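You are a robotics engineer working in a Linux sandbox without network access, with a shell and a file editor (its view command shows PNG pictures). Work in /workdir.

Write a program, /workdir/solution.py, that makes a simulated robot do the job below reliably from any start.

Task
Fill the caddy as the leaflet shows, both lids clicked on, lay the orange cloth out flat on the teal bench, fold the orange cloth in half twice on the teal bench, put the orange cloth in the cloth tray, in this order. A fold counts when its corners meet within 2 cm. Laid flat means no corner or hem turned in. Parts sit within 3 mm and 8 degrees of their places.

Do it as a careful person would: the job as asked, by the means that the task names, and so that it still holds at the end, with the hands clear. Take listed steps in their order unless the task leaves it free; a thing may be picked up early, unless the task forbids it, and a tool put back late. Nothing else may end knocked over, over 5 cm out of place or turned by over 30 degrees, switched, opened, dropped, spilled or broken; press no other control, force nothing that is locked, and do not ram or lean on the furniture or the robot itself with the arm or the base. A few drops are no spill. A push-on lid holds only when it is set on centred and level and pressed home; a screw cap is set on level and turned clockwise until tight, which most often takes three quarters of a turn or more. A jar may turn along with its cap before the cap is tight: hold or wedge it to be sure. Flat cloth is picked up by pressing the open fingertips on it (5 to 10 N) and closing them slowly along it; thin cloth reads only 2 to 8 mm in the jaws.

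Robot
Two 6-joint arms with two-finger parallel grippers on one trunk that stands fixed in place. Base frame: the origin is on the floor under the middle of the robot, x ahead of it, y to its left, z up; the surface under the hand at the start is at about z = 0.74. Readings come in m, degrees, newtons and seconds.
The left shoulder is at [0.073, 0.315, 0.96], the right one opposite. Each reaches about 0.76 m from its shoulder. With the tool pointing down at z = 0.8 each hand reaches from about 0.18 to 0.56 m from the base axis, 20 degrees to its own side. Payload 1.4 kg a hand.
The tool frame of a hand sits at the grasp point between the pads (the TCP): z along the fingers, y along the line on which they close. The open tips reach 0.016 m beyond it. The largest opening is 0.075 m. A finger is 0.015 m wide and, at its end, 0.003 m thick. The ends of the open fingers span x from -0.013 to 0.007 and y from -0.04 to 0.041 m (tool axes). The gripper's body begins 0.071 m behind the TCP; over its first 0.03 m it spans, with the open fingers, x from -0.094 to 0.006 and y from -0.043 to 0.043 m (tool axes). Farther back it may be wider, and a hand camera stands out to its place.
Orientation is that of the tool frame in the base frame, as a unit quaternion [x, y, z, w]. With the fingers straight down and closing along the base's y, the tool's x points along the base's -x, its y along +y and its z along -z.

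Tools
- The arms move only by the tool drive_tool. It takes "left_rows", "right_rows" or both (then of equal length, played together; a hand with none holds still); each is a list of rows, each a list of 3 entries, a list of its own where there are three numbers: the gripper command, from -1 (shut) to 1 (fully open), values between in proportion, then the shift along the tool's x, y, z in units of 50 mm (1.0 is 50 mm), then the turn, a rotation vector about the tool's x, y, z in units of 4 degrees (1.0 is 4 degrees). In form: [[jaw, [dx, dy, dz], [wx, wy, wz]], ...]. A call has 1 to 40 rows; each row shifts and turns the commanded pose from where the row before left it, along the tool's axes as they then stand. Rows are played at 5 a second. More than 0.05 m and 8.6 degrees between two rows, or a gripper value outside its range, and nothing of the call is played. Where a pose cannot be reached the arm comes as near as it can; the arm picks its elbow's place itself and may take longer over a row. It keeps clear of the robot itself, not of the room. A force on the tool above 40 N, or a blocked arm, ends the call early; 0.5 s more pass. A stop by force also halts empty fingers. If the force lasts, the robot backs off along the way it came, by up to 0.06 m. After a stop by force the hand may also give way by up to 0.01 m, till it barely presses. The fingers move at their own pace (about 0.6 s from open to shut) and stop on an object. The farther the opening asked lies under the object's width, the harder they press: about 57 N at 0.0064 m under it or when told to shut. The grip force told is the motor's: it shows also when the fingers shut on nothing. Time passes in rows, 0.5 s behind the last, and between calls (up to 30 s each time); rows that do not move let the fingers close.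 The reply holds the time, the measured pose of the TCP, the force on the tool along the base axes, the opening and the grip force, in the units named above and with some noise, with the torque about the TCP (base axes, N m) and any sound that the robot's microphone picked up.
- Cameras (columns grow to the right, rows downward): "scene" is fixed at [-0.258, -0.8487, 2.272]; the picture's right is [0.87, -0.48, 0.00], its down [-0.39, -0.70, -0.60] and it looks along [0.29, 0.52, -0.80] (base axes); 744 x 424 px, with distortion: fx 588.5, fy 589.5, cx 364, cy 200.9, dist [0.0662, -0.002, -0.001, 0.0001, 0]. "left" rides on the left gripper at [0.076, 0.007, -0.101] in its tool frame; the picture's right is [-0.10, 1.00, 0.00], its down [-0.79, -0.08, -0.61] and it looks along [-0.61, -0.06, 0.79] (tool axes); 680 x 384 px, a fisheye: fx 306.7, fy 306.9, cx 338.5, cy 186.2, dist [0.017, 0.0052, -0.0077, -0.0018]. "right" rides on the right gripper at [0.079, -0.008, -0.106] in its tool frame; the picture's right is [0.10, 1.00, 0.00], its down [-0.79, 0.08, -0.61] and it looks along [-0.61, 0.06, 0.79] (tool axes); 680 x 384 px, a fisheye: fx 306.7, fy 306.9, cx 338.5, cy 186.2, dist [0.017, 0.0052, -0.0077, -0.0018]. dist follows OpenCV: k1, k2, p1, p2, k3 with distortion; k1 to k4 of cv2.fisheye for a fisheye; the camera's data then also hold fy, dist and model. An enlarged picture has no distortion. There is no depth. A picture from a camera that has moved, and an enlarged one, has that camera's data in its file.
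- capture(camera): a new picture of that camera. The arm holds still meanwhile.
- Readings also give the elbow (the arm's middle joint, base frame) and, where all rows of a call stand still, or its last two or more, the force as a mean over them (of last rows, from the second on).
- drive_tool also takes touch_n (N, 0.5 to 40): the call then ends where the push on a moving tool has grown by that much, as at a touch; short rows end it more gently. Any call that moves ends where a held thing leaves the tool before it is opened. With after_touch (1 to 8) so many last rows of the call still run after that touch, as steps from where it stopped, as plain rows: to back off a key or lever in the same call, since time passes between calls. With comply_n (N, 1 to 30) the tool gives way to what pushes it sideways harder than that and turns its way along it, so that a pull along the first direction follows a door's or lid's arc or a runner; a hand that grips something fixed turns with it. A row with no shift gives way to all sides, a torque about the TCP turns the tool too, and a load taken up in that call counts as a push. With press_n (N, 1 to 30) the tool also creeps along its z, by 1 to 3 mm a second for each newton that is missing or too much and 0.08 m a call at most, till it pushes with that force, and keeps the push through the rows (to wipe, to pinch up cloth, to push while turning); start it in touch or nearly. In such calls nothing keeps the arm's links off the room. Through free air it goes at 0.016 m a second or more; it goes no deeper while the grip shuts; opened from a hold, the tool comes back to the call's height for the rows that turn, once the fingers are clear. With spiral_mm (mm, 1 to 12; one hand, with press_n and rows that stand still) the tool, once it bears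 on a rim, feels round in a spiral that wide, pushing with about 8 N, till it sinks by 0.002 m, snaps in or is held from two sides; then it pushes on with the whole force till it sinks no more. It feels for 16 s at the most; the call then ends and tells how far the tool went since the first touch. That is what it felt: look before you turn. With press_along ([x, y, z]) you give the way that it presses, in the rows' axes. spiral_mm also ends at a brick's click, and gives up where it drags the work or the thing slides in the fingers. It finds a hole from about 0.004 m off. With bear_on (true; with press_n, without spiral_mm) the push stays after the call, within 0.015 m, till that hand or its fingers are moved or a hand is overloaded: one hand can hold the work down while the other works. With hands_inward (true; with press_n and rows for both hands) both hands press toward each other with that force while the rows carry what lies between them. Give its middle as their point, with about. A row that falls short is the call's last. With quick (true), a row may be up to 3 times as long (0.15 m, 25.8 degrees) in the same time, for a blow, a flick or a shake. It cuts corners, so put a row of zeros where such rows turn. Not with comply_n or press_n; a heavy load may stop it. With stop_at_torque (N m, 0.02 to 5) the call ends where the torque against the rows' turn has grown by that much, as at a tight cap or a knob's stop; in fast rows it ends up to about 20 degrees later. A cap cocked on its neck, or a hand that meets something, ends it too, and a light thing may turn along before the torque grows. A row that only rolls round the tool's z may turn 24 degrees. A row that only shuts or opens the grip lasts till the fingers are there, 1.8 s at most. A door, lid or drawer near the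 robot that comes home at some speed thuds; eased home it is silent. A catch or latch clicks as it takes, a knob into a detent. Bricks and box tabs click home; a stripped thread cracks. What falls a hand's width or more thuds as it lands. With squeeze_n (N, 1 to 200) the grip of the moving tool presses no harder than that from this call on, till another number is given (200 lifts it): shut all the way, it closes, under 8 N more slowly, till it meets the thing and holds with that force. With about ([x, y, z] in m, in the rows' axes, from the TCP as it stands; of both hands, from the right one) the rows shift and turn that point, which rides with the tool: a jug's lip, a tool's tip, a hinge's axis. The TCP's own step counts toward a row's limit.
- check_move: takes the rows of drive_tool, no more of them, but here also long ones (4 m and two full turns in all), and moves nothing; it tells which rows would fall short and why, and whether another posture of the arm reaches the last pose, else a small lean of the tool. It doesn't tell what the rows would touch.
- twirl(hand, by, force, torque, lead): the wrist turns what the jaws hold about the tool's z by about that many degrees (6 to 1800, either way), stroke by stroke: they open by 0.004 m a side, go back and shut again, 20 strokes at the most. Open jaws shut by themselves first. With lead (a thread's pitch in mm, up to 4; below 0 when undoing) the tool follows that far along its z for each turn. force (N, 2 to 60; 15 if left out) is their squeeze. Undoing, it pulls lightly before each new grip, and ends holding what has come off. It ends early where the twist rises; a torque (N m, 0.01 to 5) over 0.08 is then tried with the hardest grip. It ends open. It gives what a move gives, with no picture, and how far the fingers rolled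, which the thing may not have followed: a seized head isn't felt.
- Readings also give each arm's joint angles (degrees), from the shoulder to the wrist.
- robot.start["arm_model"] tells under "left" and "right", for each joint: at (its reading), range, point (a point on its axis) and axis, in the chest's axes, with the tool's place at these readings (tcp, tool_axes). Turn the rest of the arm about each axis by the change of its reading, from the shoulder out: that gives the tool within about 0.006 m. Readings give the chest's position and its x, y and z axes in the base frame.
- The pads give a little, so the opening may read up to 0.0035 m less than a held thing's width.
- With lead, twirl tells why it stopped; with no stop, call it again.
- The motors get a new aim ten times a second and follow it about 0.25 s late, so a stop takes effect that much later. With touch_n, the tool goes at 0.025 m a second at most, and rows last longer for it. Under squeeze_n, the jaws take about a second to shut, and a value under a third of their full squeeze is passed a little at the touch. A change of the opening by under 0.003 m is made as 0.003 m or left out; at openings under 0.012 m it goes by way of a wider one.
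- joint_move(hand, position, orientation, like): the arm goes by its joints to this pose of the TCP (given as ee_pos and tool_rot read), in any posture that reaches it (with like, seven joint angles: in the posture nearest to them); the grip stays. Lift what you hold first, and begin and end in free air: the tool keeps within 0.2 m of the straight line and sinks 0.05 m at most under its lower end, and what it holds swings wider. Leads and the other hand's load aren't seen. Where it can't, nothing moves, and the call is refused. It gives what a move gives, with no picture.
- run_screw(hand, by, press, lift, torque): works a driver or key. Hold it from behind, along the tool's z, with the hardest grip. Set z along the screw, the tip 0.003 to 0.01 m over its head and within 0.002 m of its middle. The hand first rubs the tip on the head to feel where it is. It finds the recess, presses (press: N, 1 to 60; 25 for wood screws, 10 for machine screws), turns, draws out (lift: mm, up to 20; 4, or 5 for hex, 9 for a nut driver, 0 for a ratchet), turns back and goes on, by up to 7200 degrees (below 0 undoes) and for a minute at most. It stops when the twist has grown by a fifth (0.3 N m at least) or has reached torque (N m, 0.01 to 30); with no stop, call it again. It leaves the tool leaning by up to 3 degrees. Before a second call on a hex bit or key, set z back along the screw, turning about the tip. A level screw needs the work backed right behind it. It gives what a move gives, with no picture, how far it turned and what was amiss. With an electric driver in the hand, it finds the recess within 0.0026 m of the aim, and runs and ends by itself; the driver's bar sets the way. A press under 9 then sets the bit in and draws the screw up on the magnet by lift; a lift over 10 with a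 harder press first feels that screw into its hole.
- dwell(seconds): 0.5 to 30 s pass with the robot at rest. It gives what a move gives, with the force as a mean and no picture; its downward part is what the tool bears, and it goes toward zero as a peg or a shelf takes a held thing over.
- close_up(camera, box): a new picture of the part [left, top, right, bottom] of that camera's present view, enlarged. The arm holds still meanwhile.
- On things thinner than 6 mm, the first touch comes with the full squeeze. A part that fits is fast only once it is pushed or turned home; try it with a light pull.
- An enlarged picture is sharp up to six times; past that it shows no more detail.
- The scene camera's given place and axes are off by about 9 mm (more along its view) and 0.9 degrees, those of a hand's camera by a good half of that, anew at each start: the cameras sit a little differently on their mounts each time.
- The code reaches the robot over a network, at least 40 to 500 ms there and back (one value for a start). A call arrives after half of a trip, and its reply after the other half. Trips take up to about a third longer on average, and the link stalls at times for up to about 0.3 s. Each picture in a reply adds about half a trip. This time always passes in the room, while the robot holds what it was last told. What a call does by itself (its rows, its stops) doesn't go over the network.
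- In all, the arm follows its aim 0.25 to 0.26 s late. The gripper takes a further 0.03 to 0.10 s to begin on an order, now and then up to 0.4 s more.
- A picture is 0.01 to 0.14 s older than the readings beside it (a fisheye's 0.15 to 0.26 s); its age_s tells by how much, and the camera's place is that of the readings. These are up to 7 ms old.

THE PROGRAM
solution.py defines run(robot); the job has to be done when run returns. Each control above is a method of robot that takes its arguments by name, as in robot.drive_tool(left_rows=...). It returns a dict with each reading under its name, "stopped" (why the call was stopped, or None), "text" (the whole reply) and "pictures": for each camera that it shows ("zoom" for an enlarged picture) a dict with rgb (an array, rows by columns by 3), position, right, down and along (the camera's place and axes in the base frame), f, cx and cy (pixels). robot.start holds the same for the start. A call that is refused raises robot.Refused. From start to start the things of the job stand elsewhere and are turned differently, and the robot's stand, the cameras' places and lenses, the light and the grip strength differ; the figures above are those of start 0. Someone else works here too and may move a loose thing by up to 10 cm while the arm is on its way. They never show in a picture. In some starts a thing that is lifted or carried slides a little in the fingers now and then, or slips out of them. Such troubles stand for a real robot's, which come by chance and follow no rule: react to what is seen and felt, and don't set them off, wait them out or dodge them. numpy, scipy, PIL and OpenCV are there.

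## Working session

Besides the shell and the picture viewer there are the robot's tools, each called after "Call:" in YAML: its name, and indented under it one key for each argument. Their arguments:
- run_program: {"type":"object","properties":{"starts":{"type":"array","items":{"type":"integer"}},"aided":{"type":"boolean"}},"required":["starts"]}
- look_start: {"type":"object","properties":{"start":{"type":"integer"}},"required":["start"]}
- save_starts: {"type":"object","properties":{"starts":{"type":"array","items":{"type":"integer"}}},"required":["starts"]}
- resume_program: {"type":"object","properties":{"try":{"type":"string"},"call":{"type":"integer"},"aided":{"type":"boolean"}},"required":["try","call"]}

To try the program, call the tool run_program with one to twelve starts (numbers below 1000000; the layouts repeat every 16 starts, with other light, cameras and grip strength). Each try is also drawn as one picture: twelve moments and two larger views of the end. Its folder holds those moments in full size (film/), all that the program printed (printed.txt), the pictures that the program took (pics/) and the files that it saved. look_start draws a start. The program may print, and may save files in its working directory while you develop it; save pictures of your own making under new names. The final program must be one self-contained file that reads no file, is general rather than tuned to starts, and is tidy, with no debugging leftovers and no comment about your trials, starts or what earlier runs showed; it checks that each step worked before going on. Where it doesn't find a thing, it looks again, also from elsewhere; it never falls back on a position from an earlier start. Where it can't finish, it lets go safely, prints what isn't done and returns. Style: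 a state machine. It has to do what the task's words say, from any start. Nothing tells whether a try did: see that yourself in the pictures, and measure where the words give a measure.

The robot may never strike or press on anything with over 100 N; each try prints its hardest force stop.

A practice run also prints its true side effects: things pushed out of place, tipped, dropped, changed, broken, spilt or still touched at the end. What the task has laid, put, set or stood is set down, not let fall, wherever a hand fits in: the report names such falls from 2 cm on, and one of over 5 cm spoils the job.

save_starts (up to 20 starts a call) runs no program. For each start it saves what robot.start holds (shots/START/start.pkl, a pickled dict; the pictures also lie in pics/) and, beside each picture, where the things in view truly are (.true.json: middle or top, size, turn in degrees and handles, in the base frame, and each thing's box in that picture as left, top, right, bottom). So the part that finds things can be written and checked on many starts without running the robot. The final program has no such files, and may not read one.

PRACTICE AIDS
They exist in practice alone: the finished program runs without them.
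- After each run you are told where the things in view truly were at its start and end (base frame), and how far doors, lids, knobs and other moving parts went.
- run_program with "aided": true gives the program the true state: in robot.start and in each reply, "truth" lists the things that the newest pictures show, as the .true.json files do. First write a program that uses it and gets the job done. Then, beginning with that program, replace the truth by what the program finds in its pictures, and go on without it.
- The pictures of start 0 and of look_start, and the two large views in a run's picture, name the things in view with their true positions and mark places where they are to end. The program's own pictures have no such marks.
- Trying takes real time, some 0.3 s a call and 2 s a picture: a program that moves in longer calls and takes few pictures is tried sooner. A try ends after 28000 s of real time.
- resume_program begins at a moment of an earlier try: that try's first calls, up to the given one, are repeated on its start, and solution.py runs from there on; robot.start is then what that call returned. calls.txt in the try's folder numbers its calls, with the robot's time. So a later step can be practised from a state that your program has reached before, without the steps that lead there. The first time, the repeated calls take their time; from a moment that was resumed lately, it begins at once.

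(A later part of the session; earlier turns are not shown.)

```bash
cd /workdir/src; cat p8_job.py; cat dbg.py x0.py z0.py build.sh
```

```text
# --------------------------------------------------------- the state machine

STEPS = ("fill the caddy", "lay the cloth out flat", "fold the cloth twice", "put the cloth in the tray")
MOST_VISITS = {"calibrate": 3, "find_part": 5, "insert_part": 18, "inspect_cloth": 70, "spread_cloth": 25,
               "drag_cloth": 50, "inspect_packet": 30, "recover_cloth": 25}
SETBACKS = (Trouble, ValueError, IndexError, cv2.error)
SEARCH = ((0, 0), (0.12, 0), (0, 0.15), (0, -0.25))


class Job:
    """Each state does one thing, checks it and returns the state that follows. A setback leads to a recovery state."""

    def __init__(self, robot):
        self.hands = Hands(robot)
        self.caddy, self.cloth = Caddy(self.hands), Cloth(self.hands)
        self.steps_done, self.visits = 0, Counter()
        self.part, self.attempts = None, 0
        self.middle = self.shape = self.crease = None
        self.drags = self.tucked = self.misses = 0
        self.folded = self.drawn = self.gripped = False

    def run(self, state):
        while state is not None:
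            name = state.__name__
            self.visits[name, self.part] += 1
            if self.visits[name, self.part] > MOST_VISITS.get(name, 12):
                print(f"Giving up: {name} has been tried too often.")
                state = self.finish
            try:
                state = state()
            except SETBACKS as setback:
                print(f"{name}: {setback}")
                state = self.recover_cloth if self.steps_done else self.recover_part if self.part else self.calibrate

    def calibrate(self):
        self.hands.calibrate()
        return self.choose_part

    def choose_part(self):
        self.part = next((name for name in PARTS if name not in self.caddy.seated), None)
        self.attempts = 0
        if self.part is None:
            self.hands.maps.pop("cloth", None)
            self.steps_done, self.middle = 1, self.cloth.site
            return self.find_tray
        return self.take_part if self.part in self.caddy.parts.poses else self.find_part

    def find_part(self):
        self.caddy.survey()
        if self.part in self.caddy.parts.poses:
            return self.take_part
        if PARTS[self.part].on == "caddy" and self.caddy.sits(self.part):
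            self.caddy.seated.append(self.part)
            return self.choose_part
        raise Trouble(f"the {self.part} was not found")

    def take_part(self):
        self.caddy.take(self.part)
        return self.carry_part

    def carry_part(self):
        self.caddy.carry(self.part)
        return self.set_part_down if self.caddy.spot else self.insert_part

    def set_part_down(self):
        self.caddy.set_down(self.part)
        return self.take_part

    def insert_part(self):
        if self.caddy.insert(self.part, self.attempts):
            return self.release_part
        self.attempts += 1
        if self.attempts < 6:
            return self.insert_part
        self.attempts = 0
        self.caddy.divert(self.part)
        return self.carry_part

    def release_part(self):
        """Let go of a part that was felt to go home. Should it not show there, see whether it has come out again."""
        caddy, part = self.caddy, self.part
        caddy.let_go(part, caddy.seat(part).pose)
        if not caddy.sits(part):
            caddy.survey()
            if part in caddy.parts.poses:
                return self.take_part
            print(f"The {part} was felt to go home, but could not be made out in its place.")
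        caddy.seated.append(part)
        caddy.parts.note(part, caddy.seat(part).pose)
        return self.choose_part

    def recover_part(self):
        self.caddy.withdraw(self.part)
        return self.carry_part if self.caddy.holds(self.part) else self.find_part

    def find_tray(self):
        self.cloth.find_tray()
        return self.inspect_cloth

    def find_cloth(self):
        """Look where the cloth was left; after each look in vain, somewhere else."""
        self.misses += 1
        self.shape = self.cloth.see(self.middle + vec(SEARCH[(self.misses - 1) % len(SEARCH)], 0))
        self.middle, self.misses = self.cloth.site, 0
        return self.shape

    def inspect_cloth(self):
        """Decide by the cloth's outline whether it is flat, wants smoothing, or has to be taken up and spread."""
        self.steps_done, self.folded = 1, False
        shape, tray = self.find_cloth(), self.cloth.tray.p
        uneven, near = shape.unevenness(), shape.is_near()
        if shape.centre[1] < tray[1] + 0.1:
            return self.shake_out
        placed = near and shape.middles[1, 1] > tray[1] + 0.135
        if near and self.drags and shape.area > 0.93 * CLOTH ** 2:
            self.cloth.find_tucks(shape, self.tucked)
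            if placed and not shape.tucks and uneven < min(0.045 + 0.0015 * self.visits["inspect_cloth", None], 0.07):
                self.steps_done = 2
                return self.fold_once
        stuck = shape.is_narrow() or near and (self.drags >= 4 or self.drags >= 2 and uneven > 0.1)
        return self.spread_cloth if stuck or shape.area < 0.68 * CLOTH ** 2 else self.drag_cloth

    def spread_cloth(self):
        self.tucked += bool(self.shape.tucks)
        self.middle, self.drags = self.cloth.spread(self.shape), 0
        return self.inspect_cloth

    def shake_out(self):
        self.cloth.shake_out(self.shape)
        self.folded, self.middle = False, self.cloth.site
        return self.inspect_cloth

    def drag_cloth(self):
        self.drags += 1
        self.middle = self.cloth.drag(self.shape, self.shape.is_near())
        return self.inspect_cloth

    def fold_once(self):
        self.drags = 0
        self.crease = self.cloth.fold_once(self.shape, 0.003 * (self.visits["fold_once", None] - 1))
        return self.fold_again

    def fold_again(self):
        self.middle = self.cloth.fold_twice(*self.crease)
        self.folded, self.drawn, self.gripped = True, False, False
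        self.cloth.leave_packet()
        return self.inspect_packet

    def inspect_packet(self):
        """A packet that is out of square is opened and folded anew. Its crease is bunched once it has been gripped."""
        shape = self.find_cloth()
        self.middle, stowed = shape.centre, self.cloth.in_tray(shape)
        slack = 0.006 + 0.003 * self.visits["fold_again", None] + 0.012 * (not self.drawn) + 0.015 * self.gripped
        if not shape.is_quarter(slack):
            print("The cloth's corners do not meet.")
            self.steps_done = 1
            return self.shake_out
        self.steps_done = 4 if stowed else 3
        return self.draw_top if not self.drawn else self.finish if stowed else self.take_packet

    def draw_top(self):
        self.drawn = True
        self.cloth.draw_top(self.shape)
        return self.inspect_packet

    def take_packet(self):
        self.gripped = True
        self.cloth.take_packet(self.shape, self.visits["take_packet", None] - 1)
        return self.stow_packet

    def stow_packet(self):
        self.middle = self.cloth.tray.p
        self.cloth.stow()
        self.drawn = False
        return self.inspect_packet

    def recover_cloth(self):
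        self.cloth.put_down()
        return self.inspect_packet if self.folded else self.inspect_cloth

    def finish(self):
        """Set down whatever is still held, take the hands clear and tell what is left undone."""
        with suppress(*SETBACKS):
            if self.part and self.caddy.holds(self.part):
                self.caddy.divert(self.part)
                self.caddy.carry(self.part)
                self.caddy.set_down(self.part)
            elif 0 < self.steps_done < len(STEPS):
                self.cloth.put_down()
        with suppress(*SETBACKS):
            self.hands.park(self.hands.left, self.hands.right)
        undone = STEPS[self.steps_done:]
        print("Not done: " + "; ".join(undone) + "." if undone else "The job is done.")


def run(robot):
    job = Job(robot)
    job.run(job.calibrate)


import pickle as _pk, time as _tm, os as _os, traceback as _tb
LOG = []
def log(*a):
    LOG.append(a)
def say(*a):
    LOG.append(('say', ' '.join(np.array2string(x, precision=4, suppress_small=True, max_line_width=200) if isinstance(x, np.ndarray) else (f'{x:.4f}' if isinstance(x, float) else str(x)) for x in a)))
def dump():
    _pk.dump(LOG, open('log.pkl', 'wb'))
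    open('say.txt', 'w').write('\n'.join(e[1] for e in LOG if e[0] == 'say')+'\n')
_call = Motion.call
def _logged(self, control, **arguments):
    r = _call(self, control, **arguments)
    self.calls = getattr(self, 'calls', 0) + 1
    if r.get('truth'): self.truth = {**getattr(self,'truth',{}), **{t['name']: t for t in r['truth'] if 'centre' in t or 'bench' in t['name']}}
    LOG.append(('call', self.calls, control, arguments, r))
    return r
Motion.call = _logged
_look = Hands.look
def _looked(self, arm, *a, **k):
    p = _look(self, arm, *a, **k)
    LOG.append(('look', self.calls, arm.name, tuple(p.pose), tuple(p.tool), p.opening, self.survey.state.copy()))
    return p
Hands.look = _looked
def truth(m, name):
    return {**{t['name']: t for t in m.robot.start.get('truth', []) if 'centre' in t or 'bench' in t['name']}, **getattr(m, 'truth', {})}[name]
def gauge(m):
    if 'centre' not in truth(m,'cloth tray'): m.truth['cloth tray']['centre']=m.truth['cloth tray']['top']
    return vec((m.survey.pose_of('caddy').p[:2] - truth(m, 'cleaning caddy')['centre'][:2] + m.survey.pose_of('tray').p[:2] - truth(m, 'cloth tray')['centre'][:2]) / 2, 0)
class _P(_pk.Pickler):
    def persistent_id(self, o):
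        if o is _ROBOT[0]: return 'robot'
        if isinstance(o, type) and globals().get(o.__name__) is o and o.__module__ == __name__: return 'class:' + o.__name__
class _U(_pk.Unpickler):
    def persistent_load(self, i): return _ROBOT[0] if i == 'robot' else globals()[i[6:]]
_ROBOT = [None]
def checkpoint(m, obj=None, tag=''):
    say('checkpoint', m.calls, tag, 't=%.0f' % m.reply.get('time_s',0))
    reply, m.reply = m.reply, {k: v for k, v in m.reply.items() if k != 'pictures'}
    _P(open('ck%d.pkl' % m.calls, 'wb')).dump(obj or m); m.reply = reply
def restore(path):
    o = _U(open(path, 'rb')).load(); m = getattr(o, 'hands', o)
    m.__dict__.setdefault('maps',{}); m.__dict__.setdefault('snaps',0)
    for a in m.arms.values(): a.__dict__.setdefault('astray', False); a.chain=Chain(_ROBOT[0].start['arm_model'][a.name], np.array(_ROBOT[0].start['chest position'])) if 'FAKE' in globals() else a.chain
    return o
def guarded(robot, work):
    _ROBOT[0] = robot
    try: work(robot)
    except Exception as e: say("EXC",repr(e),[(f.name,f.lineno) for f in _tb.extract_tb(e.__traceback__)][1:]); print("EXC",repr(e)[:150])
    finally: dump()
def run(robot): guarded(robot, work)
def corners(m): return np.array(truth(m,'orange cloth')['own_corners'])+gauge(m)
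def mm(a): return str((np.asarray(a)*1e3).round().astype(int).tolist())
def tell(m,tag):
    t=truth(m,'orange cloth'); say(tag,m.calls,'open',t['lies_open'],'top',t['top_z'],mm(corners(m)))
def _js(s):
    import json; return json.load(open(f'/workdir/shots/{s}/pics/000_scene.true.json'))['things']
def layout(robot):
    if 'FAKE' in globals(): return FAKE
    def key(T): return np.array([t for t in T if t['name']=='orange cloth'][0]['own_corners'])
    k=int(np.argmin([np.abs(key(_js(s))-key(robot.start['truth'])).sum() for s in range(16)]))
    base=_pk.load(open(f'/workdir/shots/{k}/start.pkl','rb'))['pictures']['scene']
    return k+16*int(norm(np.array(base['position'])-robot.start['pictures']['scene']['position'])>1e-3)
def begin(robot):
    """fresh: calibrate; resumed: the checkpoint whose hands stand as now"""
    import glob
    if 'FAKE' in globals():
        m=restore(glob.glob('/workdir/runs/018_start0/ck*.pkl')[0]); m.posts={}; m.variant=FAKE; m.stage=0
        for a in m.arms.values(): a.told=a.chain.forward(a.q)
        if _os.environ.get('XY'):
            X,Y=map(float,_os.environ['XY'].split(',')); m.survey.state[38:40]=X-.005,Y+.26; m.survey.state[41:43]=X-.105,Y-.4
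            m.posts={n:Post(to_world(m.survey.pose_of('caddy'),vec(x,y,.006)),r,.1) for n,(x,y,r) in HOLES.items()}
        return m
    if RESUME=='auto':
        import glob
        q=np.array(robot.start['left_joint angles']+robot.start['right_joint angles']) if 'left_ee_pos' in robot.start else None
        run,call=eval(open('/workdir/next.txt').read())[nth(FIRST)]; ck=sorted(glob.glob('/workdir/runs/%s/ck*.pkl'%run),key=lambda f:int(f.split('ck')[-1][:-4])); m=restore([f for f in ck if int(f.split('ck')[-1][:-4])<=call][-1])
        m.calls=call; m.call('dwell',seconds=.5)
        for a in m.arms.values(): a.jaw=a.width*(a.width>.005); a.astray=True; m.regain(a)
        return m
    if RESUME: return restore('/workdir/runs/%s.pkl'%RESUME)
    m=Hands(robot); m.variant=layout(robot); m.stage=0; m.calibrate()
    m.truth={**{t['name']:t for t in robot.start['truth'] if 'centre' in t},**m.truth}; checkpoint(m); return m

def nth(first):
    import glob
    return int(_os.environ.get('NTH',0)) if 'FAKE' in globals() else max(int(d.split('/')[-1][:3]) for d in glob.glob('/workdir/runs/[0-9][0-9][0-9]_*'))-first
def aided(m): return bool(getattr(m,'truth',None)) and 'orange cloth' in m.truth
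def rect(p,hx,hy,yaw=0):
    q=p+np.array([[1,1,0],[-1,1,0],[-1,-1,0],[1,-1,0.]])*[hx,hy,0]@turn(UP*np.radians(yaw)).T
    return Shape(np.vstack([np.linspace(q[i-1],q[i],100) for i in range(4)])[:,:2])
_see=Cloth.see
def _s(self,target):
    m=self.hands
    if 'FAKE' in globals():
        try: _see(self,target)
        except Trouble as e:
            if 'not found' not in str(e) and 'not clear' not in str(e): raise
        return rect(target,*SCRIPT.pop(0))
    s=_see(self,target); tag='tray' if target[1]<self.tray.p[1]+.1 else STATE[0][8:]; txt=''; c=s.corners
    if aided(m):
        t=truth(m,'orange cloth'); c=corners(m)
        if tag=='cloth' and s.area>.9*CLOTH**2: m.order=[int(np.argmin(norm((c-k)[:,:2]))) for k in s.corners]
        c=c[getattr(m,'order',slice(None))]; d=norm(c[:,None]-c[None]); e=norm((c[:,None]-c[None])[...,:2])
        txt='open %.2f top %d'%(t['lies_open'],t['top_z']*1e3-740)
        if tag!='cloth': txt+=' MAX %d xy %d %s'%(d.max()*1e3,e.max()*1e3,mm(c-c.mean(0)*[1,1,0]-UP*BENCH_Z))
    log('see',m.calls,tag,s.outline[:,:2],s.tips[:,:2],c)
    say('see',tag,m.calls,'A%.2f U%.3f'%(s.area/CLOTH**2,s.unevenness()),'at',mm(s.centre[:2]),'len',mm(s.lengths),'blunt',mm(norm(s.corners-s.centre)-s.spans),txt)
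    return s
Cloth.see=_s
_keen=keenness; KEEN=[]
def keenness(o,t):
    k=_keen(o,t) if 'FAKE' not in globals() else FAKEKEEN.pop(0) if FAKEKEEN else 90; KEEN.append(k); log('keen',JOB[0].hands.calls,o[:,:2],t); return k
FAKEKEEN=eval(_os.environ.get('KE','[]'))
_ft=Cloth.find_tucks
def _f(self,s,slack):
    m=self.hands; KEEN.clear()
    try: _ft(self,s,slack)
    finally:
        txt=''
        if aided(m):
            txt0=' '.join('%.0f/%.0f'%a.stance[1:3] for a in self.both); c=corners(m); c=c[[int(np.argmin(norm((c-k)[:,:2]))) for k in s.corners]]; c=c-vec(np.median((c-s.corners)[:,:2],0),0); txt='in %s z %s'%(mm(((s.corners-c)*s.diagonals).sum(1)),mm(c[:,2]-BENCH_Z))+' '+txt0
        say('  tucks',m.calls,[int(t) for t in s.tucks],'keen0132',[int(k) for k in KEEN],'blunt',mm(norm(s.corners-s.centre)-s.spans),txt)
Cloth.find_tucks=_f
_pinch=Cloth.pinch
def _p(self,st,*a,**k):
    try: _pinch(self,st,*a,**k)
    finally: say('  pinch',self.hands.calls,*['%s %.0f/%.0f/%.0f w%.1f %s'%(a.name[0],*a.stance[1:],a.width*1e3,mm(a.stance.tip)) for a,s in st.items()])
def peek(self,tag):
    m=self.hands
    if aided(m) and 'FAKE' not in globals() and PEEK:
        r=m.reply; m.picture('right'); m.reply=r; c=corners(m)[getattr(m,'order',slice(None))]; say('  peek',tag,m.calls,mm(m.right.stance.tip),mm(c-on_bench(m.right.stance.tip)))
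PEEK=True
_cf=Cloth.check_flaps
def _c(self,arm,*a):
    if 'FAKE' in globals(): return
    try: _cf(self,arm,*a)
    finally:
        m=self.hands
        if aided(m): c=corners(m)[getattr(m,'order',slice(None))]; say('  flaps',arm.name[0],m.calls,'w%.1f'%(arm.width*1e3),mm((c-on_bench(arm.stance.tip))[[0,3] if arm.name=='left' else [1,2]]))
Cloth.check_flaps=_c
_st=Hands.stances
def _s2(self,wishes,*a,**k):
    r=self.right
    if STATE[0]=='fold_again' and getattr(self,'lean',0) and r in wishes and r.laden: wishes={**wishes,r:wishes[r]._replace(lean=np.interp(wishes[r].yaw,[-20,61,82],[0,35,22]))}
    return _st(self,wishes,*a,**k)
Hands.stances=_s2
_sh=Cloth.shut
def _sh2(self,*a):
    _sh(self,*a)
    if STATE[0]=='take_packet': say('  shut w%.1f %.0f/%.0f/%.0f'%(self.right.width*1e3,*self.right.stance[1:]))
Cloth.shut=_sh2
_rel=Cloth.release
def _r(self,arms,*a,**k):
    say('  drop',self.hands.calls,*['%s %.0f/%.0f/%.0f w%.1f %s'%(a.name[0],*a.stance[1:],a.width*1e3,mm(a.stance.tip)) for a in arms])
    _rel(self,arms,*a,**k)
Cloth.release=_r
def rel(m,P):
    c=corners(m)[getattr(m,'order',slice(None))]-P; return mm(c)
_far=farthest
def farthest(points,way):
    r=_far(points,way); m=JOB[0].hands
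    if STATE[0]=='fold_again': say('     seen',m.calls,mm((r-JOB[0].crease[0])[:2]))
    if STATE[0]=='draw_top' and aided(m) and 'FAKE' not in globals():
        o=JOB[0].shape.corners[3]; arm=min(m.own,key=lambda a:a.pose.p[2]); c=corners(m)[getattr(m,'order',slice(None))]
        say('  top',m.calls,arm.name[0],'%.0f/%.0f'%arm.stance[1:3],'tip',mm(arm.stance.tip-o),'hem %.1f'%((r-o)[1]*1e3),mm(c-o))
    return r
_ol=Cloth._outline
def _lo(plan,pictures,*a,**k):
    m=JOB[0].hands
    if STATE[0]=='fold_again':
        P=JOB[0].crease[0]; say('  far',m.calls,'held',mm((m.right.stance.tip-P)),'%.0f/%.0f/%.0f'%m.right.stance[1:],'cam',mm(pictures[0].pose.p-P),rel(m,P) if aided(m) and 'FAKE' not in globals() else '')
    return _ol(plan,pictures,*a,**k)
Cloth._outline=staticmethod(_lo)
if 'FAKE' in globals():
    def _fo(plan,pictures,z=0,least=0,colour=0):
        if least: return np.array([plan.low]*3)
        if plan is ZONE: return _ol(plan,pictures)
        m=JOB[0].hands; P=JOB[0].crease[0]; h=on_bench(m.right.stance.tip); w=heading(h-P)
        say('  far',m.calls,'held',mm((m.right.stance.tip-P)),'%.0f/%.0f/%.0f'%m.right.stance[1:],'cam',mm(pictures[0].pose.p-P))
        return np.vstack([np.linspace(c,c-d,50) for c in ((h+towards(w)*.01+towards(w-90)*.136)[:2],(P+[.138,.152,0])[:2]) for d in ([.1,0],[0,.1])])
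    Cloth._outline=staticmethod(_fo)
    SCRIPT=eval(_os.environ.get('S','[(.09,.11,10),(.12,.13,0),(.14,.08,0),(.12,.13,0),(.15,.12),(.15,.12),(.152,.152),(.076,.076),(.076,.076)]'))
STATE=['']; JOB=[None]
def wrap(name):
    f=getattr(Job,name)
    def g(self):
        m=self.hands; STATE[0]=name; JOB[0]=self; self.next=name
        if name=='find_tray' and getattr(self,'cloth_only',0): m.posts={n:Post(to_world(m.survey.pose_of('caddy'),vec(x,y,.006)),r,.1) for n,(x,y,r) in HOLES.items()}
        if getattr(m,'calls',0)>CAP and self.steps_done<2 and name!='finish': say('CAP'); return None
        if ONCE and name in('inspect_cloth','finish') and self.visits['fold_again',None]: return None
        if name in MARK and hasattr(m,'calls'): checkpoint(m,self,name)
        elif name not in QUIET: say('>',name,getattr(m,'calls',0),self.part or '')
        try: return f(self)
        except Exception as e:
            say('TROUBLE',name,m.calls,repr(e),[(x.name,x.lineno) for x in _tb.extract_tb(e.__traceback__)][2:] if not isinstance(e,Trouble) else _tb.extract_tb(e.__traceback__)[-2].name,m.reply['text'][:160] if m.reply.get('stopped') else ''); raise
    g.__name__=name; setattr(Job,name,g)
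MARK=('choose_part','spread_cloth','drag_cloth','shake_out','fold_once','fold_again','draw_top','take_packet'); QUIET=('inspect_cloth','inspect_packet')
def work(robot):
    for n in [n for n in vars(Job) if n[0]!='_' and n not in('run','find_cloth')]: wrap(n)
    if 'FAKE' in globals() or RESUME:
        if 'FAKE' in globals(): o=begin(robot)
        elif RESUME=='auto': o=restore('/workdir/runs/%s.pkl'%open('/workdir/next.txt').read().split()[nth(FIRST)])
        else: o=restore('/workdir/runs/%s.pkl'%RESUME)
        if isinstance(o,Job): job=o
        else:
            job=Job(robot); job.hands=o; job.caddy=getattr(o,'job',None) or Caddy(o); job.cloth=Cloth(o); job.next='choose_part'
            if 'FAKE' in globals(): o.maps={}; o.truth={}
    else:
        job=Job(robot); job.hands.truth={t['name']:t for t in robot.start.get('truth',[]) if 'centre' in t}; job.next='calibrate'
    if ONLY=='cloth' and len(job.caddy.seated)<6: job.caddy.seated=list(PARTS); job.cloth_only=True
    if ONLY=='caddy': job.inspect_cloth=job.finish
    tweak(job)
    job.run(getattr(job,job.next))
def tweak(job):
    if ONLY=='cloth' and 'FAKE' not in globals(): job.hands.lean=37*(int(abs(job.hands.robot.start['pictures']['scene']['position'][0])*1e4)%3==0); say('variant lean',job.hands.lean)
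ONCE=False
ONLY='cloth'
CAP=285
#!/bin/bash
cd /workdir/src; cat $(ls p[0-9]_*.py) "$@" > ../solution.py; [ $# -gt 0 ] && echo "RESUME='$R'" >> ../solution.py; python3 -c "import ast;ast.parse(open('../solution.py').read())"
```

```bash
cd /workdir/src; cat p4_hands.py p6_caddy.py
```

```text
# ------------------------------------------------------------ looking and going

CRUISE = 0.95
ARM_GAP = 0.012
VIEWS = ((0, 0, 0, 0.36), (-50, 10, 15, 0.30), (45, 25, -15, 0.33), (-20, 35, 0, 0.40), (25, -8, 20, 0.30),
         (-75, 0, -15, 0.33), (70, 5, 10, 0.32))
YAW_STEPS, LEAN_STEPS = (grid.ravel() for grid in np.meshgrid(np.arange(-120.0, 121, 6), np.arange(-60.0, 81, 4)))
SHELF = Plan((0.13, -0.25), (0.75, 0.8), 0.003)
Post = namedtuple("Post", "foot radius height")


class Hands(Motion):
    """Motion that is guided by the hand cameras."""

    def __init__(self, robot):
        super().__init__(robot)
        self.survey = Survey(self.arms.values())
        self.left, self.right = self.arms["left"], self.arms["right"]
        self.own = {self.left: "caddy", self.right: "tray"}
        self.posts, self.maps = {}, {}

    def look(self, arm, fixtures=(), search=False):
        """A posed picture; the named fixtures in it refine the calibration."""
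        picture = self.survey.adopt(self.picture(arm.name), arm)
        picture.shows = [name for name in fixtures if self.survey.observe(picture, name, search)]
        return picture

    @staticmethod
    def viewing(arm, target, rot, distance, down=17.0, aside=0.0):
        """The tool's pose from which a target shows at these angles from the fingers' direction."""
        sight = unit(vec(-np.tan(np.radians(down)), np.tan(np.radians(aside)), 1))
        return Pose(target - rot @ (sight * distance + arm.mount.p), rot)

    def facing(self, arm, target, yaw, distance):
        """The steepest view of a point that is in easy reach, or None."""
        goals = (self.viewing(arm, target, pointing(yaw, lean), distance) for lean in range(0, 50, 5))
        return next(filter(arm.comfortable, goals), None)

    @staticmethod
    def bearing(arm, point):
        return heading(point - arm.chain.base)

    def gaps(self, points, ignore=()):
        """How far points are from the fixed things, the robot's platform and the standing parts."""
        x, y, z = np.moveaxis(to_local(self.survey.pose_of("caddy"), points), -1, 0)
        caddy, tray = FIXTURES["caddy"], FIXTURES["tray"]
        across = np.abs(to_local(self.survey.pose_of("tray"), points)[..., :2]).max(-1)
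        gaps = {"caddy": np.maximum.reduce([np.abs(x) - caddy.half[0], np.abs(y) - caddy.half[1], z - caddy.height]),
                "leaflet": np.maximum.reduce([0.05 + 0.6 * z - 0.8 * x, -0.19 - y, z - 0.26]),
                "walls": np.minimum(0.29 - x, 0.37 - y),
                "platform": norm(np.maximum(points[..., ::2] - PLATFORM_EDGE, 0)) - 0.008,
                "tray": np.maximum(np.abs(across - tray.half[0] + 0.003) - 0.003, z - tray.height)}
        for name, (foot, radius, height) in self.posts.items():
            gaps[name] = np.maximum(norm(points[..., :2] - foot[:2]) - radius, points[..., 2] - foot[2] - height)
        cells = tuple(np.moveaxis(np.clip(SHELF.index(points), 0, np.array(SHELF.xy.shape[:2]) - 1).astype(int), -1, 0))
        if "covered" in self.maps:
            gaps["leaflet"] = np.maximum(gaps["leaflet"], self.maps["covered"][cells] - 0.3 * z - 0.005)
        if "cloth" in self.maps:
            gaps["cloth"] = np.maximum(self.maps["cloth"][cells] + 0.004, z - 0.055)
        return np.minimum.reduce([gap for name, gap in gaps.items() if name not in ignore])

    def clearance(self, arm, poses, opening, ignore=()):
        """How far a hand keeps from all things at each of several poses; only the fingers may touch the bench."""
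        fingers, body = (carried(poses, points) for points in hand_points(opening))
        forearm = self.gaps(arm.balls(poses)[..., 5:, :]) - BALL_RADII[5:]
        return np.concatenate([self.gaps(fingers, ignore), self.gaps(body), body[..., 2] - BENCH_Z, forearm], -1).min(-1)

    def stances(self, wishes, opening, sag=0.0, gap=ARM_GAP):
        """The stances nearest to the wished ones that are in reach and clear of all things and of each other."""
        options = []
        for arm, (tip, yaw, lean, roll) in wishes.items():
            yaws, leans = yaw + YAW_STEPS, lean + LEAN_STEPS
            poses = tipped(tip, yaws, leans, roll)
            costs = np.hypot(arm.strictness * YAW_STEPS, 1.3 * LEAN_STEPS)
            costs = 0.3 * costs if arm.laden else costs + 30 * (leans < -0.5)
            good = np.flatnonzero(arm.comfortable(poses, sag) & (leans > (-40 if arm.laden else -15)))
            clear = self.clearance(arm, picked(poses, good), arm.width if arm.laden else opening)
            if np.all(clear < 0):
                raise Trouble(f"the {arm.name} hand finds no room at {np.round(tip, 3)}")
            costs[good] = np.hypot(costs[good], 8000 * np.maximum(0.012 - clear, 0))
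            good = good[clear >= 0]
            options.append((costs[good] ** 2, yaws[good], leans[good], arm.balls(picked(poses, good))))
        options += [(np.zeros(1), None, None, arm.balls(arm.pose)[None]) for arm in self.own if arm not in wishes]
        return {arm: wishes[arm]._replace(yaw=yaws[i], lean=leans[i])
                for arm, (_, yaws, leans, _), i in zip(wishes, options, self._pair(*options, gap))}

    @staticmethod
    def _pair(first, second, gap):
        """The cheapest pair of two arms' options in which they keep clear of each other."""
        order = np.argsort(first[0][:, None] + second[0], axis=None)
        for start in range(0, min(len(order), 100000), 2000):
            i, j = np.divmod(order[start:start + 2000], len(second[0]))
            clear = np.flatnonzero(apart(first[3][i], second[3][j]) > gap)
            if len(clear):
                return i[clear[0]], j[clear[0]]
        raise Trouble("the hands would meet")

    def _course(self, ways, gap):
        """Joint readings along lists of wished stances, and the index of the wish that each is on its way to."""
        knots = {arm: np.array([vec(*stance) for stance in (arm.stance, *way)]) for arm, way in ways.items()}
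        for way in knots.values():
            way[:, 3] = np.unwrap(way[:, 3], period=360)
        lengths = np.max([norm(np.diff(way, axis=0) * np.repeat([1, 0.002], 3)) for way in knots.values()], 0)
        paths, legs, last = {arm: [] for arm in ways}, [], {arm: way[0] for arm, way in knots.items()}
        for i, length in enumerate(lengths):
            for part in np.linspace(0, 1, int(length / 0.04) + 2)[1:]:
                wishes = {arm: way[i] + (way[i + 1] - way[i]) * part for arm, way in knots.items()}
                stay = 0.0 if (i, part) == (len(lengths) - 1, 1) else 0.3
                wishes = {arm: Stance(wish[:3], *(wish + (last[arm] - wish) * stay)[3:5], wish[5]) for arm, wish in wishes.items()}
                for arm, stance in self.stances(wishes, max(arm.jaw for arm in ways), gap=gap).items():
                    last[arm] = vec(*stance)
                    paths[arm].append(arm.solve(tipped(*stance)))
                legs.append(i)
        return paths, legs

    def sweep(self, ways, step=0.015, **options):
        """Take the fingertips through lists of wished stances, with more room if the robot finds the arms too near."""
        for gap in ARM_GAP + np.array([0.0, 0.015, 0.03]):
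            paths, legs = self._course(ways, gap)
            if self.through(paths, step, **options):
                return
            if self.reply["stopped"]:
                break
            leg = legs[np.argmin(sum(norm(path - arm.q) for arm, path in paths.items()))]
            ways, step = {arm: way[leg:] for arm, way in ways.items()}, step * 0.7
        raise Trouble(f"a move was stopped: {self.reply['stopped'] or 'out of reach'}")

    def raised(self, arm, pose, height):
        """A reachable pose at least this high, over or else behind the given one."""
        lifted = shifted(pose, UP * max(height - pose.p[2], 0))
        yaw = self.bearing(arm, pose.p)
        for back, lean in itertools.product((0, 0.03, 0.06, 0.1, 0.15), (0, 8, 16, 25)):
            goal = Pose(lifted.p - towards(yaw) * back, turn(towards(yaw - 90) * np.radians(lean)) @ pose.R)
            if arm.reaches(goal):
                return goal
        raise Trouble(f"the {arm.name} hand has no room above {np.round(pose.p, 3)}")

    def swing(self, goals, step, detour=True, **options):
        """Turn each joint evenly, both arms together or one first, so that they keep clear of each other."""
        ways = {arm: np.linspace(arm.q, arm.joints_for(goals[arm]) if arm in goals else arm.q, 11) for arm in self.own}
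        left, right = (arm.balls(stacked([arm.true_pose(q, arm.errors) for q in way])) for arm, way in ways.items())
        gaps, even = apart(left[:, None], right), np.arange(11)
        early, late = np.minimum(np.arange(21), 10), np.maximum(np.arange(21) - 10, 0)
        timing = max(((even, even), (early, late), (late, early)), key=lambda t: min(gaps[t][1:-1].min(), 2 * ARM_GAP))
        if detour and gaps[timing].min() < min(gaps[0, 0], ARM_GAP) - 0.008 and not any(arm.laden for arm in ways):
            homes = {arm: self.home(arm) for arm in self.own}
            return self.swing(homes, step, False) and self.swing(goals, step, False, **options)
        return self.through({arm: ways[arm][steps[1:]] for arm, steps in zip(ways, timing) if arm in goals}, step,
                            **options)

    def travel(self, goals, height=CRUISE, **options):
        """Go up, across and down to the goals."""
        overs = {arm: self.raised(arm, goal, height) for arm, goal in goals.items()}
        low = any(goal.p[2] < height for goal in goals.values())
        for pace in (0.025, 0.015, 0.01):
            ups = {arm: self.raised(arm, arm.pose, height) for arm in goals if arm.pose.p[2] < height - 0.02}
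            if ((not ups or self.straight(ups, pace)) and self.swing(overs, 1.6 * pace, **({} if low else options))
                    and (not low or self.straight(goals, pace, **options))):
                return
            if self.reply["stopped"]:
                break
        raise Trouble(f"a move was stopped: {self.reply['stopped'] or 'out of reach'}")

    @staticmethod
    def home(arm):
        """A pose on the hand's own side, high over the bench's front edge."""
        yaw = np.sign(arm.chain.base[1]) * 25
        return Pose(vec(arm.chain.base[:2], 1.0) + towards(yaw) * 0.24, pointing(yaw))

    def park(self, *arms):
        self.travel({arm: self.home(arm) for arm in arms}, jaws=OPEN)

    def find_fixtures(self):
        """Look about until each hand has seen its own fingers and, roughly, the fixture on its side."""
        blind, places = set(self.own), {}
        for aside, out, yaw in ((0, 0.22, 0), (0.1, 0.22, 25), (-0.1, 0.22, -25), (0, 0.3, 0), (0.1, 0.27, -40),
                                (-0.1, 0.27, 40), (0, 0.18, 50), (0, 0.18, -50)):
            arms = [arm for arm in self.own if arm in blind or arm not in places]
            if not arms:
                break
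            self.travel({arm: Pose(vec(arm.chain.base[:2] + [out, aside], 1.0), pointing(yaw, 8)) for arm in arms},
                        jaws=OPEN, rest=1)
            for arm in arms:
                picture = self.look(arm)
                if arm in blind and self.survey.observe_fingers(picture):
                    blind.remove(arm)
                place = self.survey.match(picture, self.own[arm])
                if place is not None:
                    places[arm] = vec(place[:2], BENCH_Z)
        if len(places) < len(self.own):
            raise Trouble("the caddy or the tray was not found")
        return places

    def fixture_view(self, arm, target, swing, lean, roll, distance):
        tray, yaw = self.own[arm] == "tray", self.bearing(arm, target) + swing * np.sign(arm.chain.base[1])
        for more, farther, down in itertools.product((0, 10, 20), (0, 0.04, -0.03), (19, 25)):
            rot = turn(towards(yaw) * np.radians(roll)) @ pointing(yaw, lean + more)
            goal = self.viewing(arm, target, rot, distance + farther + 0.04 * tray, down + 6 * tray)
            if goal.p[2] > 0.9 and arm.comfortable(goal):
                return goal
        return None

    def calibrate(self):
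        """Look at the fixtures from many sides, which tells how the arms truly stand."""
        places, seen = self.find_fixtures(), dict.fromkeys(self.own, 0)
        for view in VIEWS * 2:
            goals = {arm: self.fixture_view(arm, places[arm], *view) for arm in self.own if seen[arm] < 6}
            goals = {arm: goal for arm, goal in goals.items() if goal is not None}
            if goals:
                self.travel(goals, 0.9, rest=1)
            for arm in goals:
                if self.look(arm, fixtures=[self.own[arm]], search=True).shows:
                    places[arm] = self.survey.pose_of(self.own[arm]).p
                    seen[arm] += 1
        if min(seen.values()) < 3:
            raise Trouble("the caddy or the tray was not seen clearly")
        for arm, other in ((self.left, self.right), (self.right, self.left)):
            self.park(other)
            self.look_across(arm, self.own[other])
        self.park(self.right)

    def look_across(self, arm, name):
        """Look at the other hand's fixture, which ties the two arms' calibrations together."""
        target, side = self.survey.pose_of(name).p, np.sign(arm.chain.base[1])
        for spot in ((0.33, 0.02 * side), (0.42, 0.08 * side), (0.25, 0.0)):
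            yaw = heading(target - vec(spot, 0))
            goal = Pose(vec(spot, 1.02), pointing(yaw, 25))
            if arm.comfortable(goal):
                self.travel({arm: goal}, rest=1)
                if self.look(arm, fixtures=[name], search=True).shows:
                    return


# ------------------------------------------------------------ filling the caddy

PAD = np.array([-0.001, 0.0, 0.009])
YAWS = np.arange(-180.0, 180, 5)
OVERVIEWS = (((0.29, 0.16, -15), (0.29, 0.5, 15), (0.47, 0.54, 10), (0.48, 0.12, -10)),
             ((0.4, 0.0, -60), (0.32, 0.3, -70), (0.32, 0.36, 70), (0.45, 0.62, 50), (0.55, 0.15, 10)))
FIRMLY_HELD = vec(0.0005, 0.0005, 0.0005, 0.004, 0.006)
LOOSELY_HELD = vec(0.005, 0.0007, 0.008, 0.01, 0.1)
IN_HOLE = vec(0.0006, 0.0006, 0.0005, 0.006, 0.006)
WIDE = (16, 12, 8, 5, 3, 2, 1.5, 1.5)
Berth = namedtuple("Berth", "pose entry")


def holding(hold, place, yaw):
    """The tool's poses that have a held part at a place, turned by these angles about its axis."""
    rot = place.R @ pointing(yaw) @ pointing().T @ hold.R.T
    return Pose(place.p - rot @ hold.p, rot)


class Caddy:
    """Puts the parts in their places with the left hand."""

    def __init__(self, hands):
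        self.hands, self.arm, self.parts = hands, hands.left, Parts(hands)
        self.seated, self.hold, self.yaw, self.spot = [], None, 0.0, None
        self.girth = self.width = 0.0

    def seat(self, name):
        """Where a part belongs, and how far above that it first meets its hole or neck."""
        kind = PARTS[name]
        if kind.on == "caddy":
            place = to_world(self.hands.survey.pose_of("caddy"), vec(HOLES[name][:2], kind.seat))
            return Berth(upright(place), FIXTURES["caddy"].height - kind.seat)
        return Berth(joint(self.parts.poses[kind.on], upright(UP * kind.seat)), PARTS[kind.on].height - kind.seat)

    def look(self, held=None):
        """A picture that is posed by the caddy, if that shows."""
        picture = self.parts.look(self.arm, {held: joint(self.arm.pose, self.hold)} if held else {})
        for name in self.seated:
            self.parts.note(name, self.seat(name).pose)
        return picture

    def _go_and_face(self, target, yaw, distance):
        """Take the camera to a view of a point. False if that is out of reach."""
        goal = self.hands.facing(self.arm, target, yaw, distance)
        if goal is not None:
            self.hands.travel({self.arm: goal}, 0.9, jaws=OPEN, rest=1)
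        return goal is not None

    def survey(self):
        """Find the loose parts, from more sides if one of them does not show."""
        pictures, loose = [], sorted(PARTS.keys() - self.seated, key=lambda name: (-PARTS[name].height, name))
        for views in OVERVIEWS:
            for x, y, yaw in views:
                if self._go_and_face(vec(x, y, BENCH_Z), yaw, 0.35):
                    pictures.append(self.look())
            self.parts.chart(pictures)
            for name in loose:
                self.parts.note(name, None)
            for name in loose:
                self.parts.note(name, self.parts.detect(pictures, name))
            if self.parts.poses.keys() == PARTS.keys():
                break

    def _best_yaw(self, name, hold, place, lift, back, wish, latitude):
        """The cost and the yaw of the best way to hold a part at a place, coming from that much higher and farther back."""
        arm, poses = self.arm, holding(hold, place, YAWS)
        stops = [shifted(poses, (UP * lift - poses.R[..., 2] * back) * part) for part in (0, 0.5, 1)]
        good = np.flatnonzero(arm.comfortable(stops[0]) & arm.comfortable(stops[2]) & (np.abs(poses.R[:, 2, 1]) < 0.05))
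        if not len(good):
            return np.inf, 0
        seated = stands(place) and place.p[2] > BENCH_Z + 0.002
        opening, touched = 2 * PARTS[name].radius + 0.012, (name, PARTS[name].on) if seated else (name,)
        clear = np.min([self.hands.clearance(arm, picked(stop, good), opening, touched) for stop in stops], 0)
        room = np.degrees(arm.chain.room(arm.solve(picked(stops[2], good))))
        eyes, middle = carried(picked(poses, good), arm.mount.p[None]), place.p + UP * 0.008
        sight = middle + (eyes - middle) * np.linspace(0.1, 0.7, 13)[:, None]
        view = self.hands.gaps(sight, (*touched, "caddy", "cloth")).min(1)
        costs = ((np.maximum(0.012 - clear, 0) / 0.004) ** 2 + (np.maximum(20 - room, 0) / 10) ** 2 + 100 * (clear < 0)
                 + (np.degrees(wrapped(np.radians(YAWS[good] - wish))) / latitude) ** 2 + 200 * np.clip(0.012 - view, 0, 0.03))
        return costs.min(), YAWS[good][costs.argmin()]

    def _berth_yaw(self, name, hold, berth):
        return self._best_yaw(name, hold, berth.pose, berth.entry + 0.025, 0, -25, 25 if berth.entry else 200)

    def _stopovers(self, name):
        """Handy places on the bench with room around them: to stand a part up, or else to lay it crosswise first."""
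        points = on_bench(Plan((0.3, 0.18), (0.46, 0.5), 0.02).xy.reshape(-1, 2))
        room = np.minimum(*(self.hands.gaps(points + UP * z, [name]) for z in (0.001, -0.1)))
        points = points[np.argsort(0.2 * norm(points[:, :2] - [0.36, 0.3]) - np.minimum(room, 0.08))[:30:6]]
        poses = [upright(point) for point in points]
        if name in self.parts.poses and not stands(self.parts.poses[name]):
            poses += [PARTS[name].lying(point, self.hands.bearing(self.arm, point) + way) for point in points for way in (60, -60)]
        return [Berth(pose, 0.0) for pose in poses]

    def _plan(self, name):
        """A hold that suits both ends of a part's way. Where there is none for its seat, it goes to a stopover first."""
        kind, place = PARTS[name], self.parts.poses[name]
        back, bearing = max(kind.height - kind.hold + 0.02, 0.04), self.hands.bearing(self.arm, place.p)
        for spot in [None] * int(stands(place)) + self._stopovers(name):
            plans = []
            for lean in range(-120, 121, 5) if spot else range(0, 33, 4):
                axes = pointing(0, lean).T
                hold = Pose(PAD - axes[:, 2] * (kind.hold + abs(lean) * 5e-5), axes)
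                cost, yaw = self._best_yaw(name, hold, place, 0, back, bearing, 70 if stands(place) else 1000)
                if cost < 100:
                    cost += self._berth_yaw(name, hold, spot or self.seat(name))[0] + ((lean - 12) / 14) ** 2 * stands(place)
                plans.append((cost, hold, yaw))
            cost, hold, yaw = min(plans, key=lambda plan: plan[0])
            if cost < 100:
                self.spot = spot
                return hold, yaw, upright(-UP * back)
        raise Trouble(f"there is no way to take the {name}")

    def _opening(self, name, poses):
        """The widest opening that leaves room to the neighbours."""
        for spare in (0.034, 0.026, 0.02, 0.014, 0.009):
            opening = min(2 * PARTS[name].radius + spare, OPEN)
            if self.hands.clearance(self.arm, stacked(poses), opening, (name, PARTS[name].on, "caddy")).min() > 0.005:
                break
        return opening

    def _sight(self, name):
        """Where the loose part is now, in the arm's own reckoning."""
        pose, share = self.parts.fit([self.hands.look(self.arm)], name, self.parts.poses[name], reaches=WIDE)
        self.parts.note(name, PARTS[name].at_rest(pose) if share > 0.35 else None)
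        if name not in self.parts.poses:
            raise Trouble(f"the {name} is not where it was")
        return Pose(pose.p, self.parts.poses[name].R)

    def take(self, name):
        hands, arm, kind = self.hands, self.arm, PARTS[name]
        self.parts.tried.append((name, self.parts.poses[name].p))
        hold, yaw, way_out = self._plan(name)
        goal = holding(hold, self.parts.poses[name], yaw)
        hands.travel({arm: joint(goal, way_out)}, 0.88, jaws=self._opening(name, [goal, joint(goal, way_out)]), rest=1)
        goal = holding(hold, self._sight(name), yaw)
        hands.straight({arm: joint(goal, way_out)}, rest=1)
        hands.straight({arm: goal}, 0.01, rest=1)
        goal = holding(hold, self._sight(name), yaw)
        hands.settle({arm: goal}, 0.001, 3, PAD)
        hands.grip([arm], 2 * kind.radius + 0.006, 2)
        hands.grip([arm], 0.0, squeeze_n=kind.squeeze)
        self.girth = self.width = arm.width
        self.hold = relative(arm.pose, joint(goal, hold))
        self.hold = Pose(self.hold.p * [1, 0, 1], turn(turn_of(self.hold.R @ hold.R.T) * [0, 1, 0]) @ hold.R)
        self._check_hold(name)
        self.parts.note(name, None)
        hands.straight({arm: hands.raised(arm, arm.pose, arm.pose.p[2] + 0.04)}, 0.008, rest=1)
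        self._check_hold(name)

    def holds(self, name):
        return self.arm.laden and 0.55 < self.arm.width / (2 * PARTS[name].radius) < 1.15

    def _check_hold(self, name):
        before, self.width = self.width, self.arm.width
        if not self.holds(name) or self.width < before - 0.004:
            raise Trouble(f"the {name} has slipped")

    def carry(self, name):
        """Bring the held part over its place, no higher than need be. One that hangs by its neck goes to a stopover."""
        hands, arm, self.width = self.hands, self.arm, self.arm.width
        self._see_hold(hands.look(arm), name)
        if self.spot is None and self.width < self.girth - 0.004:
            self.divert(name)
        berth = self.spot or self.seat(name)
        self.yaw = self._berth_yaw(name, self.hold, berth)[1]
        aside = hands.survey.pose_of("caddy").R[:, 1] * (-0.008 if PARTS[name].on == "caddy" else 0)
        goal = holding(self.hold, shifted(berth.pose, UP * (berth.entry + 0.025) + aside), self.yaw)
        points = to_world(self.hold, PARTS[name].rings.points[::3])
        for height in max(arm.pose.p[2], goal.p[2]) + np.arange(0, 0.13, 0.015):
            ends = [hands.raised(arm, pose, height) for pose in (arm.pose, goal)]
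            way = stacked([arm.true_pose(q, arm.errors) for q in np.linspace(*map(arm.solve, ends), 25)])
            swept = carried(way, points)
            if min(hands.clearance(arm, way, arm.width).min(), hands.gaps(swept).min(), swept[..., 2].min() - BENCH_Z) > 0.02:
                break
        for move, pose, step in zip((hands.straight, hands.swing, hands.straight), ends + [goal], (0.015, 0.025, 0.012)):
            if norm(pose.p - arm.pose.p) > 0.004:
                move({arm: pose}, step, rest=1)
                self._check_hold(name)

    def _see_hold(self, picture, name):
        """Refine how the part sits in the fingers, and follow it if it has slid."""
        pose, width = joint(picture.tool, self.hold), self.girth
        best, share = self.parts.fit([picture], name, pose, FIRMLY_HELD, reaches=WIDE[4:], width=width)
        if share < 0.7 or self.arm.width < width - 0.004:
            slides = np.arange(0, min(PARTS[name].height - PARTS[name].hold, 0.04), 0.006)
            slid, better = max((self.parts.fit([picture], name, shifted(pose, -UP * slide), LOOSELY_HELD, reaches=WIDE, width=width)
                                for slide in slides), key=lambda fit: fit[1])
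            if better > max(share + 0.25, 0.6):
                best = slid
        self.hold = relative(picture.tool, best)

    def _aim(self, name):
        """Where the held part's seat is, in the arm's own reckoning."""
        host, expected = PARTS[name].on, self.seat(name).pose
        picture = self.look(name)
        if norm(self.seat(name).pose.p - expected.p) > 0.012:
            raise Trouble("the caddy has been moved")
        self._see_hold(picture, name)
        if host in PARTS:
            self.parts.note(host, self.parts.fit([picture], host, self.seat(host).pose, IN_HOLE,
                                                 {name: joint(picture.tool, self.hold)})[0])
        return upright(joint(self.arm.pose, relative(picture.tool, self.seat(name).pose)).p)

    def _height(self, place):
        return to_world(self.arm.pose, self.hold.p)[2] - place.p[2]

    def _hover(self, place, height, tries):
        goal = holding(self.hold, shifted(place, UP * height), self.yaw)
        self.hands.edge_in(self.arm, goal, -0.018 * UP, self.hold.p, tries)

    def _lower(self, place, height):
        """Lower the held part to a height over a place; gives by how much it stays above that."""
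        self.hands.go_on(self.arm, UP * (height - self._height(place)), 0.003)
        return self._height(place) - height

    def _press(self, force):
        """Press the held part down, then ease off."""
        hands, arm, lead = self.hands, self.arm, self.arm.lag
        hands.push({arm: -UP * force}, self.hold.p, 3 + int(force / 5))
        pressing, easy = arm.q + arm.lag, arm.q + lead
        hands.play({arm: [(arm.chain.forward(q), arm.jaw) for q in np.linspace(pressing, easy, 5)[1:]]})

    def insert(self, name, attempt):
        """Lower the held part into its hole, or click it onto its neck. If that fails, lift it clear and give False."""
        hands, arm, entry, snaps = self.hands, self.arm, self.seat(name).entry, self.hands.snaps
        for height, tries in ((0.007, 1), (0.003, 5)):
            seat = shifted(self._aim(name), towards(137 * attempt) * 0.0012 * (attempt > 1))
            self._hover(seat, entry + height, tries)
        self._check_hold(name)
        if PARTS[name].on in PARTS:
            self._lower(seat, 0.0)
            for force in (18, 26):
                if hands.snaps == snaps and norm((to_world(arm.pose, self.hold.p) - seat.p)[:2]) < 0.004:
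                    self._press(force)
            done = hands.snaps > snaps
        else:
            done = self._lower(seat, entry - 0.009) < 0.005 and self._lower(seat, -0.001) < 0.015
            if done:
                self._press(5)
                done = self._height(seat) < 0.004
        if not done:
            hands.straight({arm: holding(self.hold, shifted(seat, UP * (entry + 0.018)), self.yaw)}, 0.005, rest=1)
        return done

    def divert(self, name):
        """Send the held part to a stopover instead of its seat."""
        self.spot = min(self._stopovers(name), key=lambda berth: self._berth_yaw(name, self.hold, berth)[0])

    def set_down(self, name):
        """Put the held part down at the stopover that it has been carried to."""
        self._see_hold(self.hands.look(self.arm), name)
        self._hover(self.spot.pose, 0.006, 1)
        self._lower(self.spot.pose, -0.002)
        self._press(2)
        self.let_go(name, PARTS[name].at_rest(joint(self.arm.pose, self.hold)))

    def let_go(self, name, pose):
        hands, arm = self.hands, self.arm
        clear = hands.raised(arm, arm.pose, arm.pose.p[2] + PARTS[name].height - PARTS[name].hold + 0.025)
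        hands.grip([arm], self._opening(name, [arm.pose, clear]), squeeze_n=200)
        self.parts.note(name, pose)
        hands.straight({arm: clear}, 0.008, rest=1)

    def withdraw(self, name):
        """Lift the hand clear; unless it holds the part properly, it first lets go."""
        hands, arm = self.hands, self.arm
        if not self.holds(name):
            hands.grip([arm], min(arm.width + 0.008, OPEN), squeeze_n=200)
        self.parts.note(name, None)
        hands.straight({arm: hands.raised(arm, arm.pose, 0.9)}, 0.01)

    def sits(self, name):
        """Whether a part shows in its place, from where the hand is or else from one of two other sides."""
        for yaw in (None, -40, 20):
            if yaw is not None:
                self._go_and_face(self.seat(name).pose.p, yaw, 0.26)
            if self.parts.fit([self.look()], name, self.seat(name).pose, IN_HOLE * 2, reaches=WIDE[3:])[1] > 0.4:
                return True
        return False
```

```bash
cd /workdir/dev; cat kv.py; cat flv.py; cat c.py; ls /workdir/runs | tail -30
```

```text
from mkfl import *
import subprocess
if len(sys.argv)>2:
    ps=[subprocess.run(['python3','kv.py',a]) for a in sys.argv[1:]]
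    ims=[cv2.imread('/tmp/k_%s.png'%a) for a in sys.argv[1:]]; ims+=[ims[0]*0]*(-len(ims)%4)
    cv2.imwrite('/workdir/v/b.png',np.vstack([np.hstack(ims[i:i+4]) for i in range(0,len(ims),4)])); sys.exit()
s,at,k=sys.argv[1].split(':'); LOG=pickle.load(open(f'/workdir/runs/109_start{s}/log.pkl','rb')); calls={e[1]:e for e in LOG if e[0]=='call'}; looks={e[1]:e for e in LOG if e[0]=='look'}
_,n,o,t=[e for e in LOG if e[0]=='keen' and int(at)-8<e[1]<=int(at)][int(k)]
p=pic(calls,looks[n]); u=p.project(t).astype(int); raw=np.pad(p.rgb,((60,60),(60,60),(0,0)))[u[1]+15:u[1]+105,u[0]+15:u[0]+105,::-1]
im=np.full((160,160,3),255,np.uint8); v=np.int32((t[:2]-o)[:,::-1]*1700+80); cv2.polylines(im,[v],True,(0,0,255)); cv2.putText(im,sys.argv[1],(2,12),0,.4,(0,0,0))
cv2.imwrite('/tmp/k_%s.png'%sys.argv[1],np.hstack([cv2.resize(raw,(160,160),interpolation=cv2.INTER_CUBIC),im]))
from mkfl import *
import subprocess
if len(sys.argv)>2:
    for a in sys.argv[1:]: subprocess.run(['python3','flv.py',a])
    ims=[cv2.imread('/tmp/g_%s.png'%a) for a in sys.argv[1:]]; w=max(i.shape[1] for i in ims)
    cv2.imwrite('/workdir/v/a.png',np.vstack([np.pad(i,((0,0),(0,w-i.shape[1]),(0,0))) for i in ims])); sys.exit()
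run,s,n=sys.argv[1].split(':'); n=int(n); LOG=pickle.load(open(f'/workdir/runs/{run}_start{s}/log.pkl','rb')); calls={e[1]:e for e in LOG if e[0]=='call'}; looks={e[1]:e for e in LOG if e[0]=='look'}
p=pic(calls,looks[n]); tip=on_bench(stance_of(p.tool).tip); outward=90 if p.hand=='left' else -90
raw=p.rgb if p.rgb.dtype==np.uint8 else np.uint8(np.clip(p.rgb,0,255))
row=[cv2.resize(raw[...,::-1],(425,240))]
T=np.array([t for t in calls[n][4]['truth'] if t['name']=='orange cloth'][0]['own_corners'])
for side in (-90,90):
    near=tip+towards(outward+side)*.138+towards(outward)*.014; pl=Plan(near[:2]-.06,near[:2]+.06,.001)
    im=np.uint8(np.clip(p.read(p.rgb,pl.pixels(p,.742))*1.3,0,255))[...,::-1].copy()
    try:
        o=on_bench(Cloth._outline(pl,[p])); f=farthest(o,outward+side/2); d=(f-tip)@towards(outward+side)
        for k in o: u=pl.index(k); im[min(int(u[0]),im.shape[0]-1),min(int(u[1]),im.shape[1]-1)]=(255,255,255)
    except Trouble: d=0
    im=cv2.resize(im[::-1,::-1],(240,240)); cv2.putText(im,'%s %d'%(sys.argv[1],d*1e3),(3,12),0,.45,(0,255,255),1); row.append(im)
cv2.imwrite('/tmp/g_%s.png'%sys.argv[1],np.hstack(row))
import sys,pickle
LOG=pickle.load(open(f'/workdir/runs/{sys.argv[1]}/log.pkl','rb'))
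for e in LOG:
    if e[0]=='call' and int(sys.argv[2])<=e[1]<=int(sys.argv[3]):
        r=e[4]; t=[l for l in r['text'].split('\n') if not l.startswith(('left_','right_','time_s','chest'))]
        print(e[1],e[2],{k:(len(v) if k.endswith('rows') else v) for k,v in e[3].items() if k not in('position','orientation')},r.get('left_ee_pos'),r.get('right_ee_pos'),' '.join(t)[:200] if e[2]!='capture' else '')
107_start153
107_start154
107_start155
107_start157
107_start158
107_start167
108_start148
108_start152
108_start159
108_start162
108_start164
108_start168
108_start175
108_start178
108_start180
108_start184
108_start191
108_start194
109_start196
109_start200
109_start207
109_start210
109_start212
109_start216
109_start223
109_start226
109_start228
109_start232
109_start239
109_start242
```

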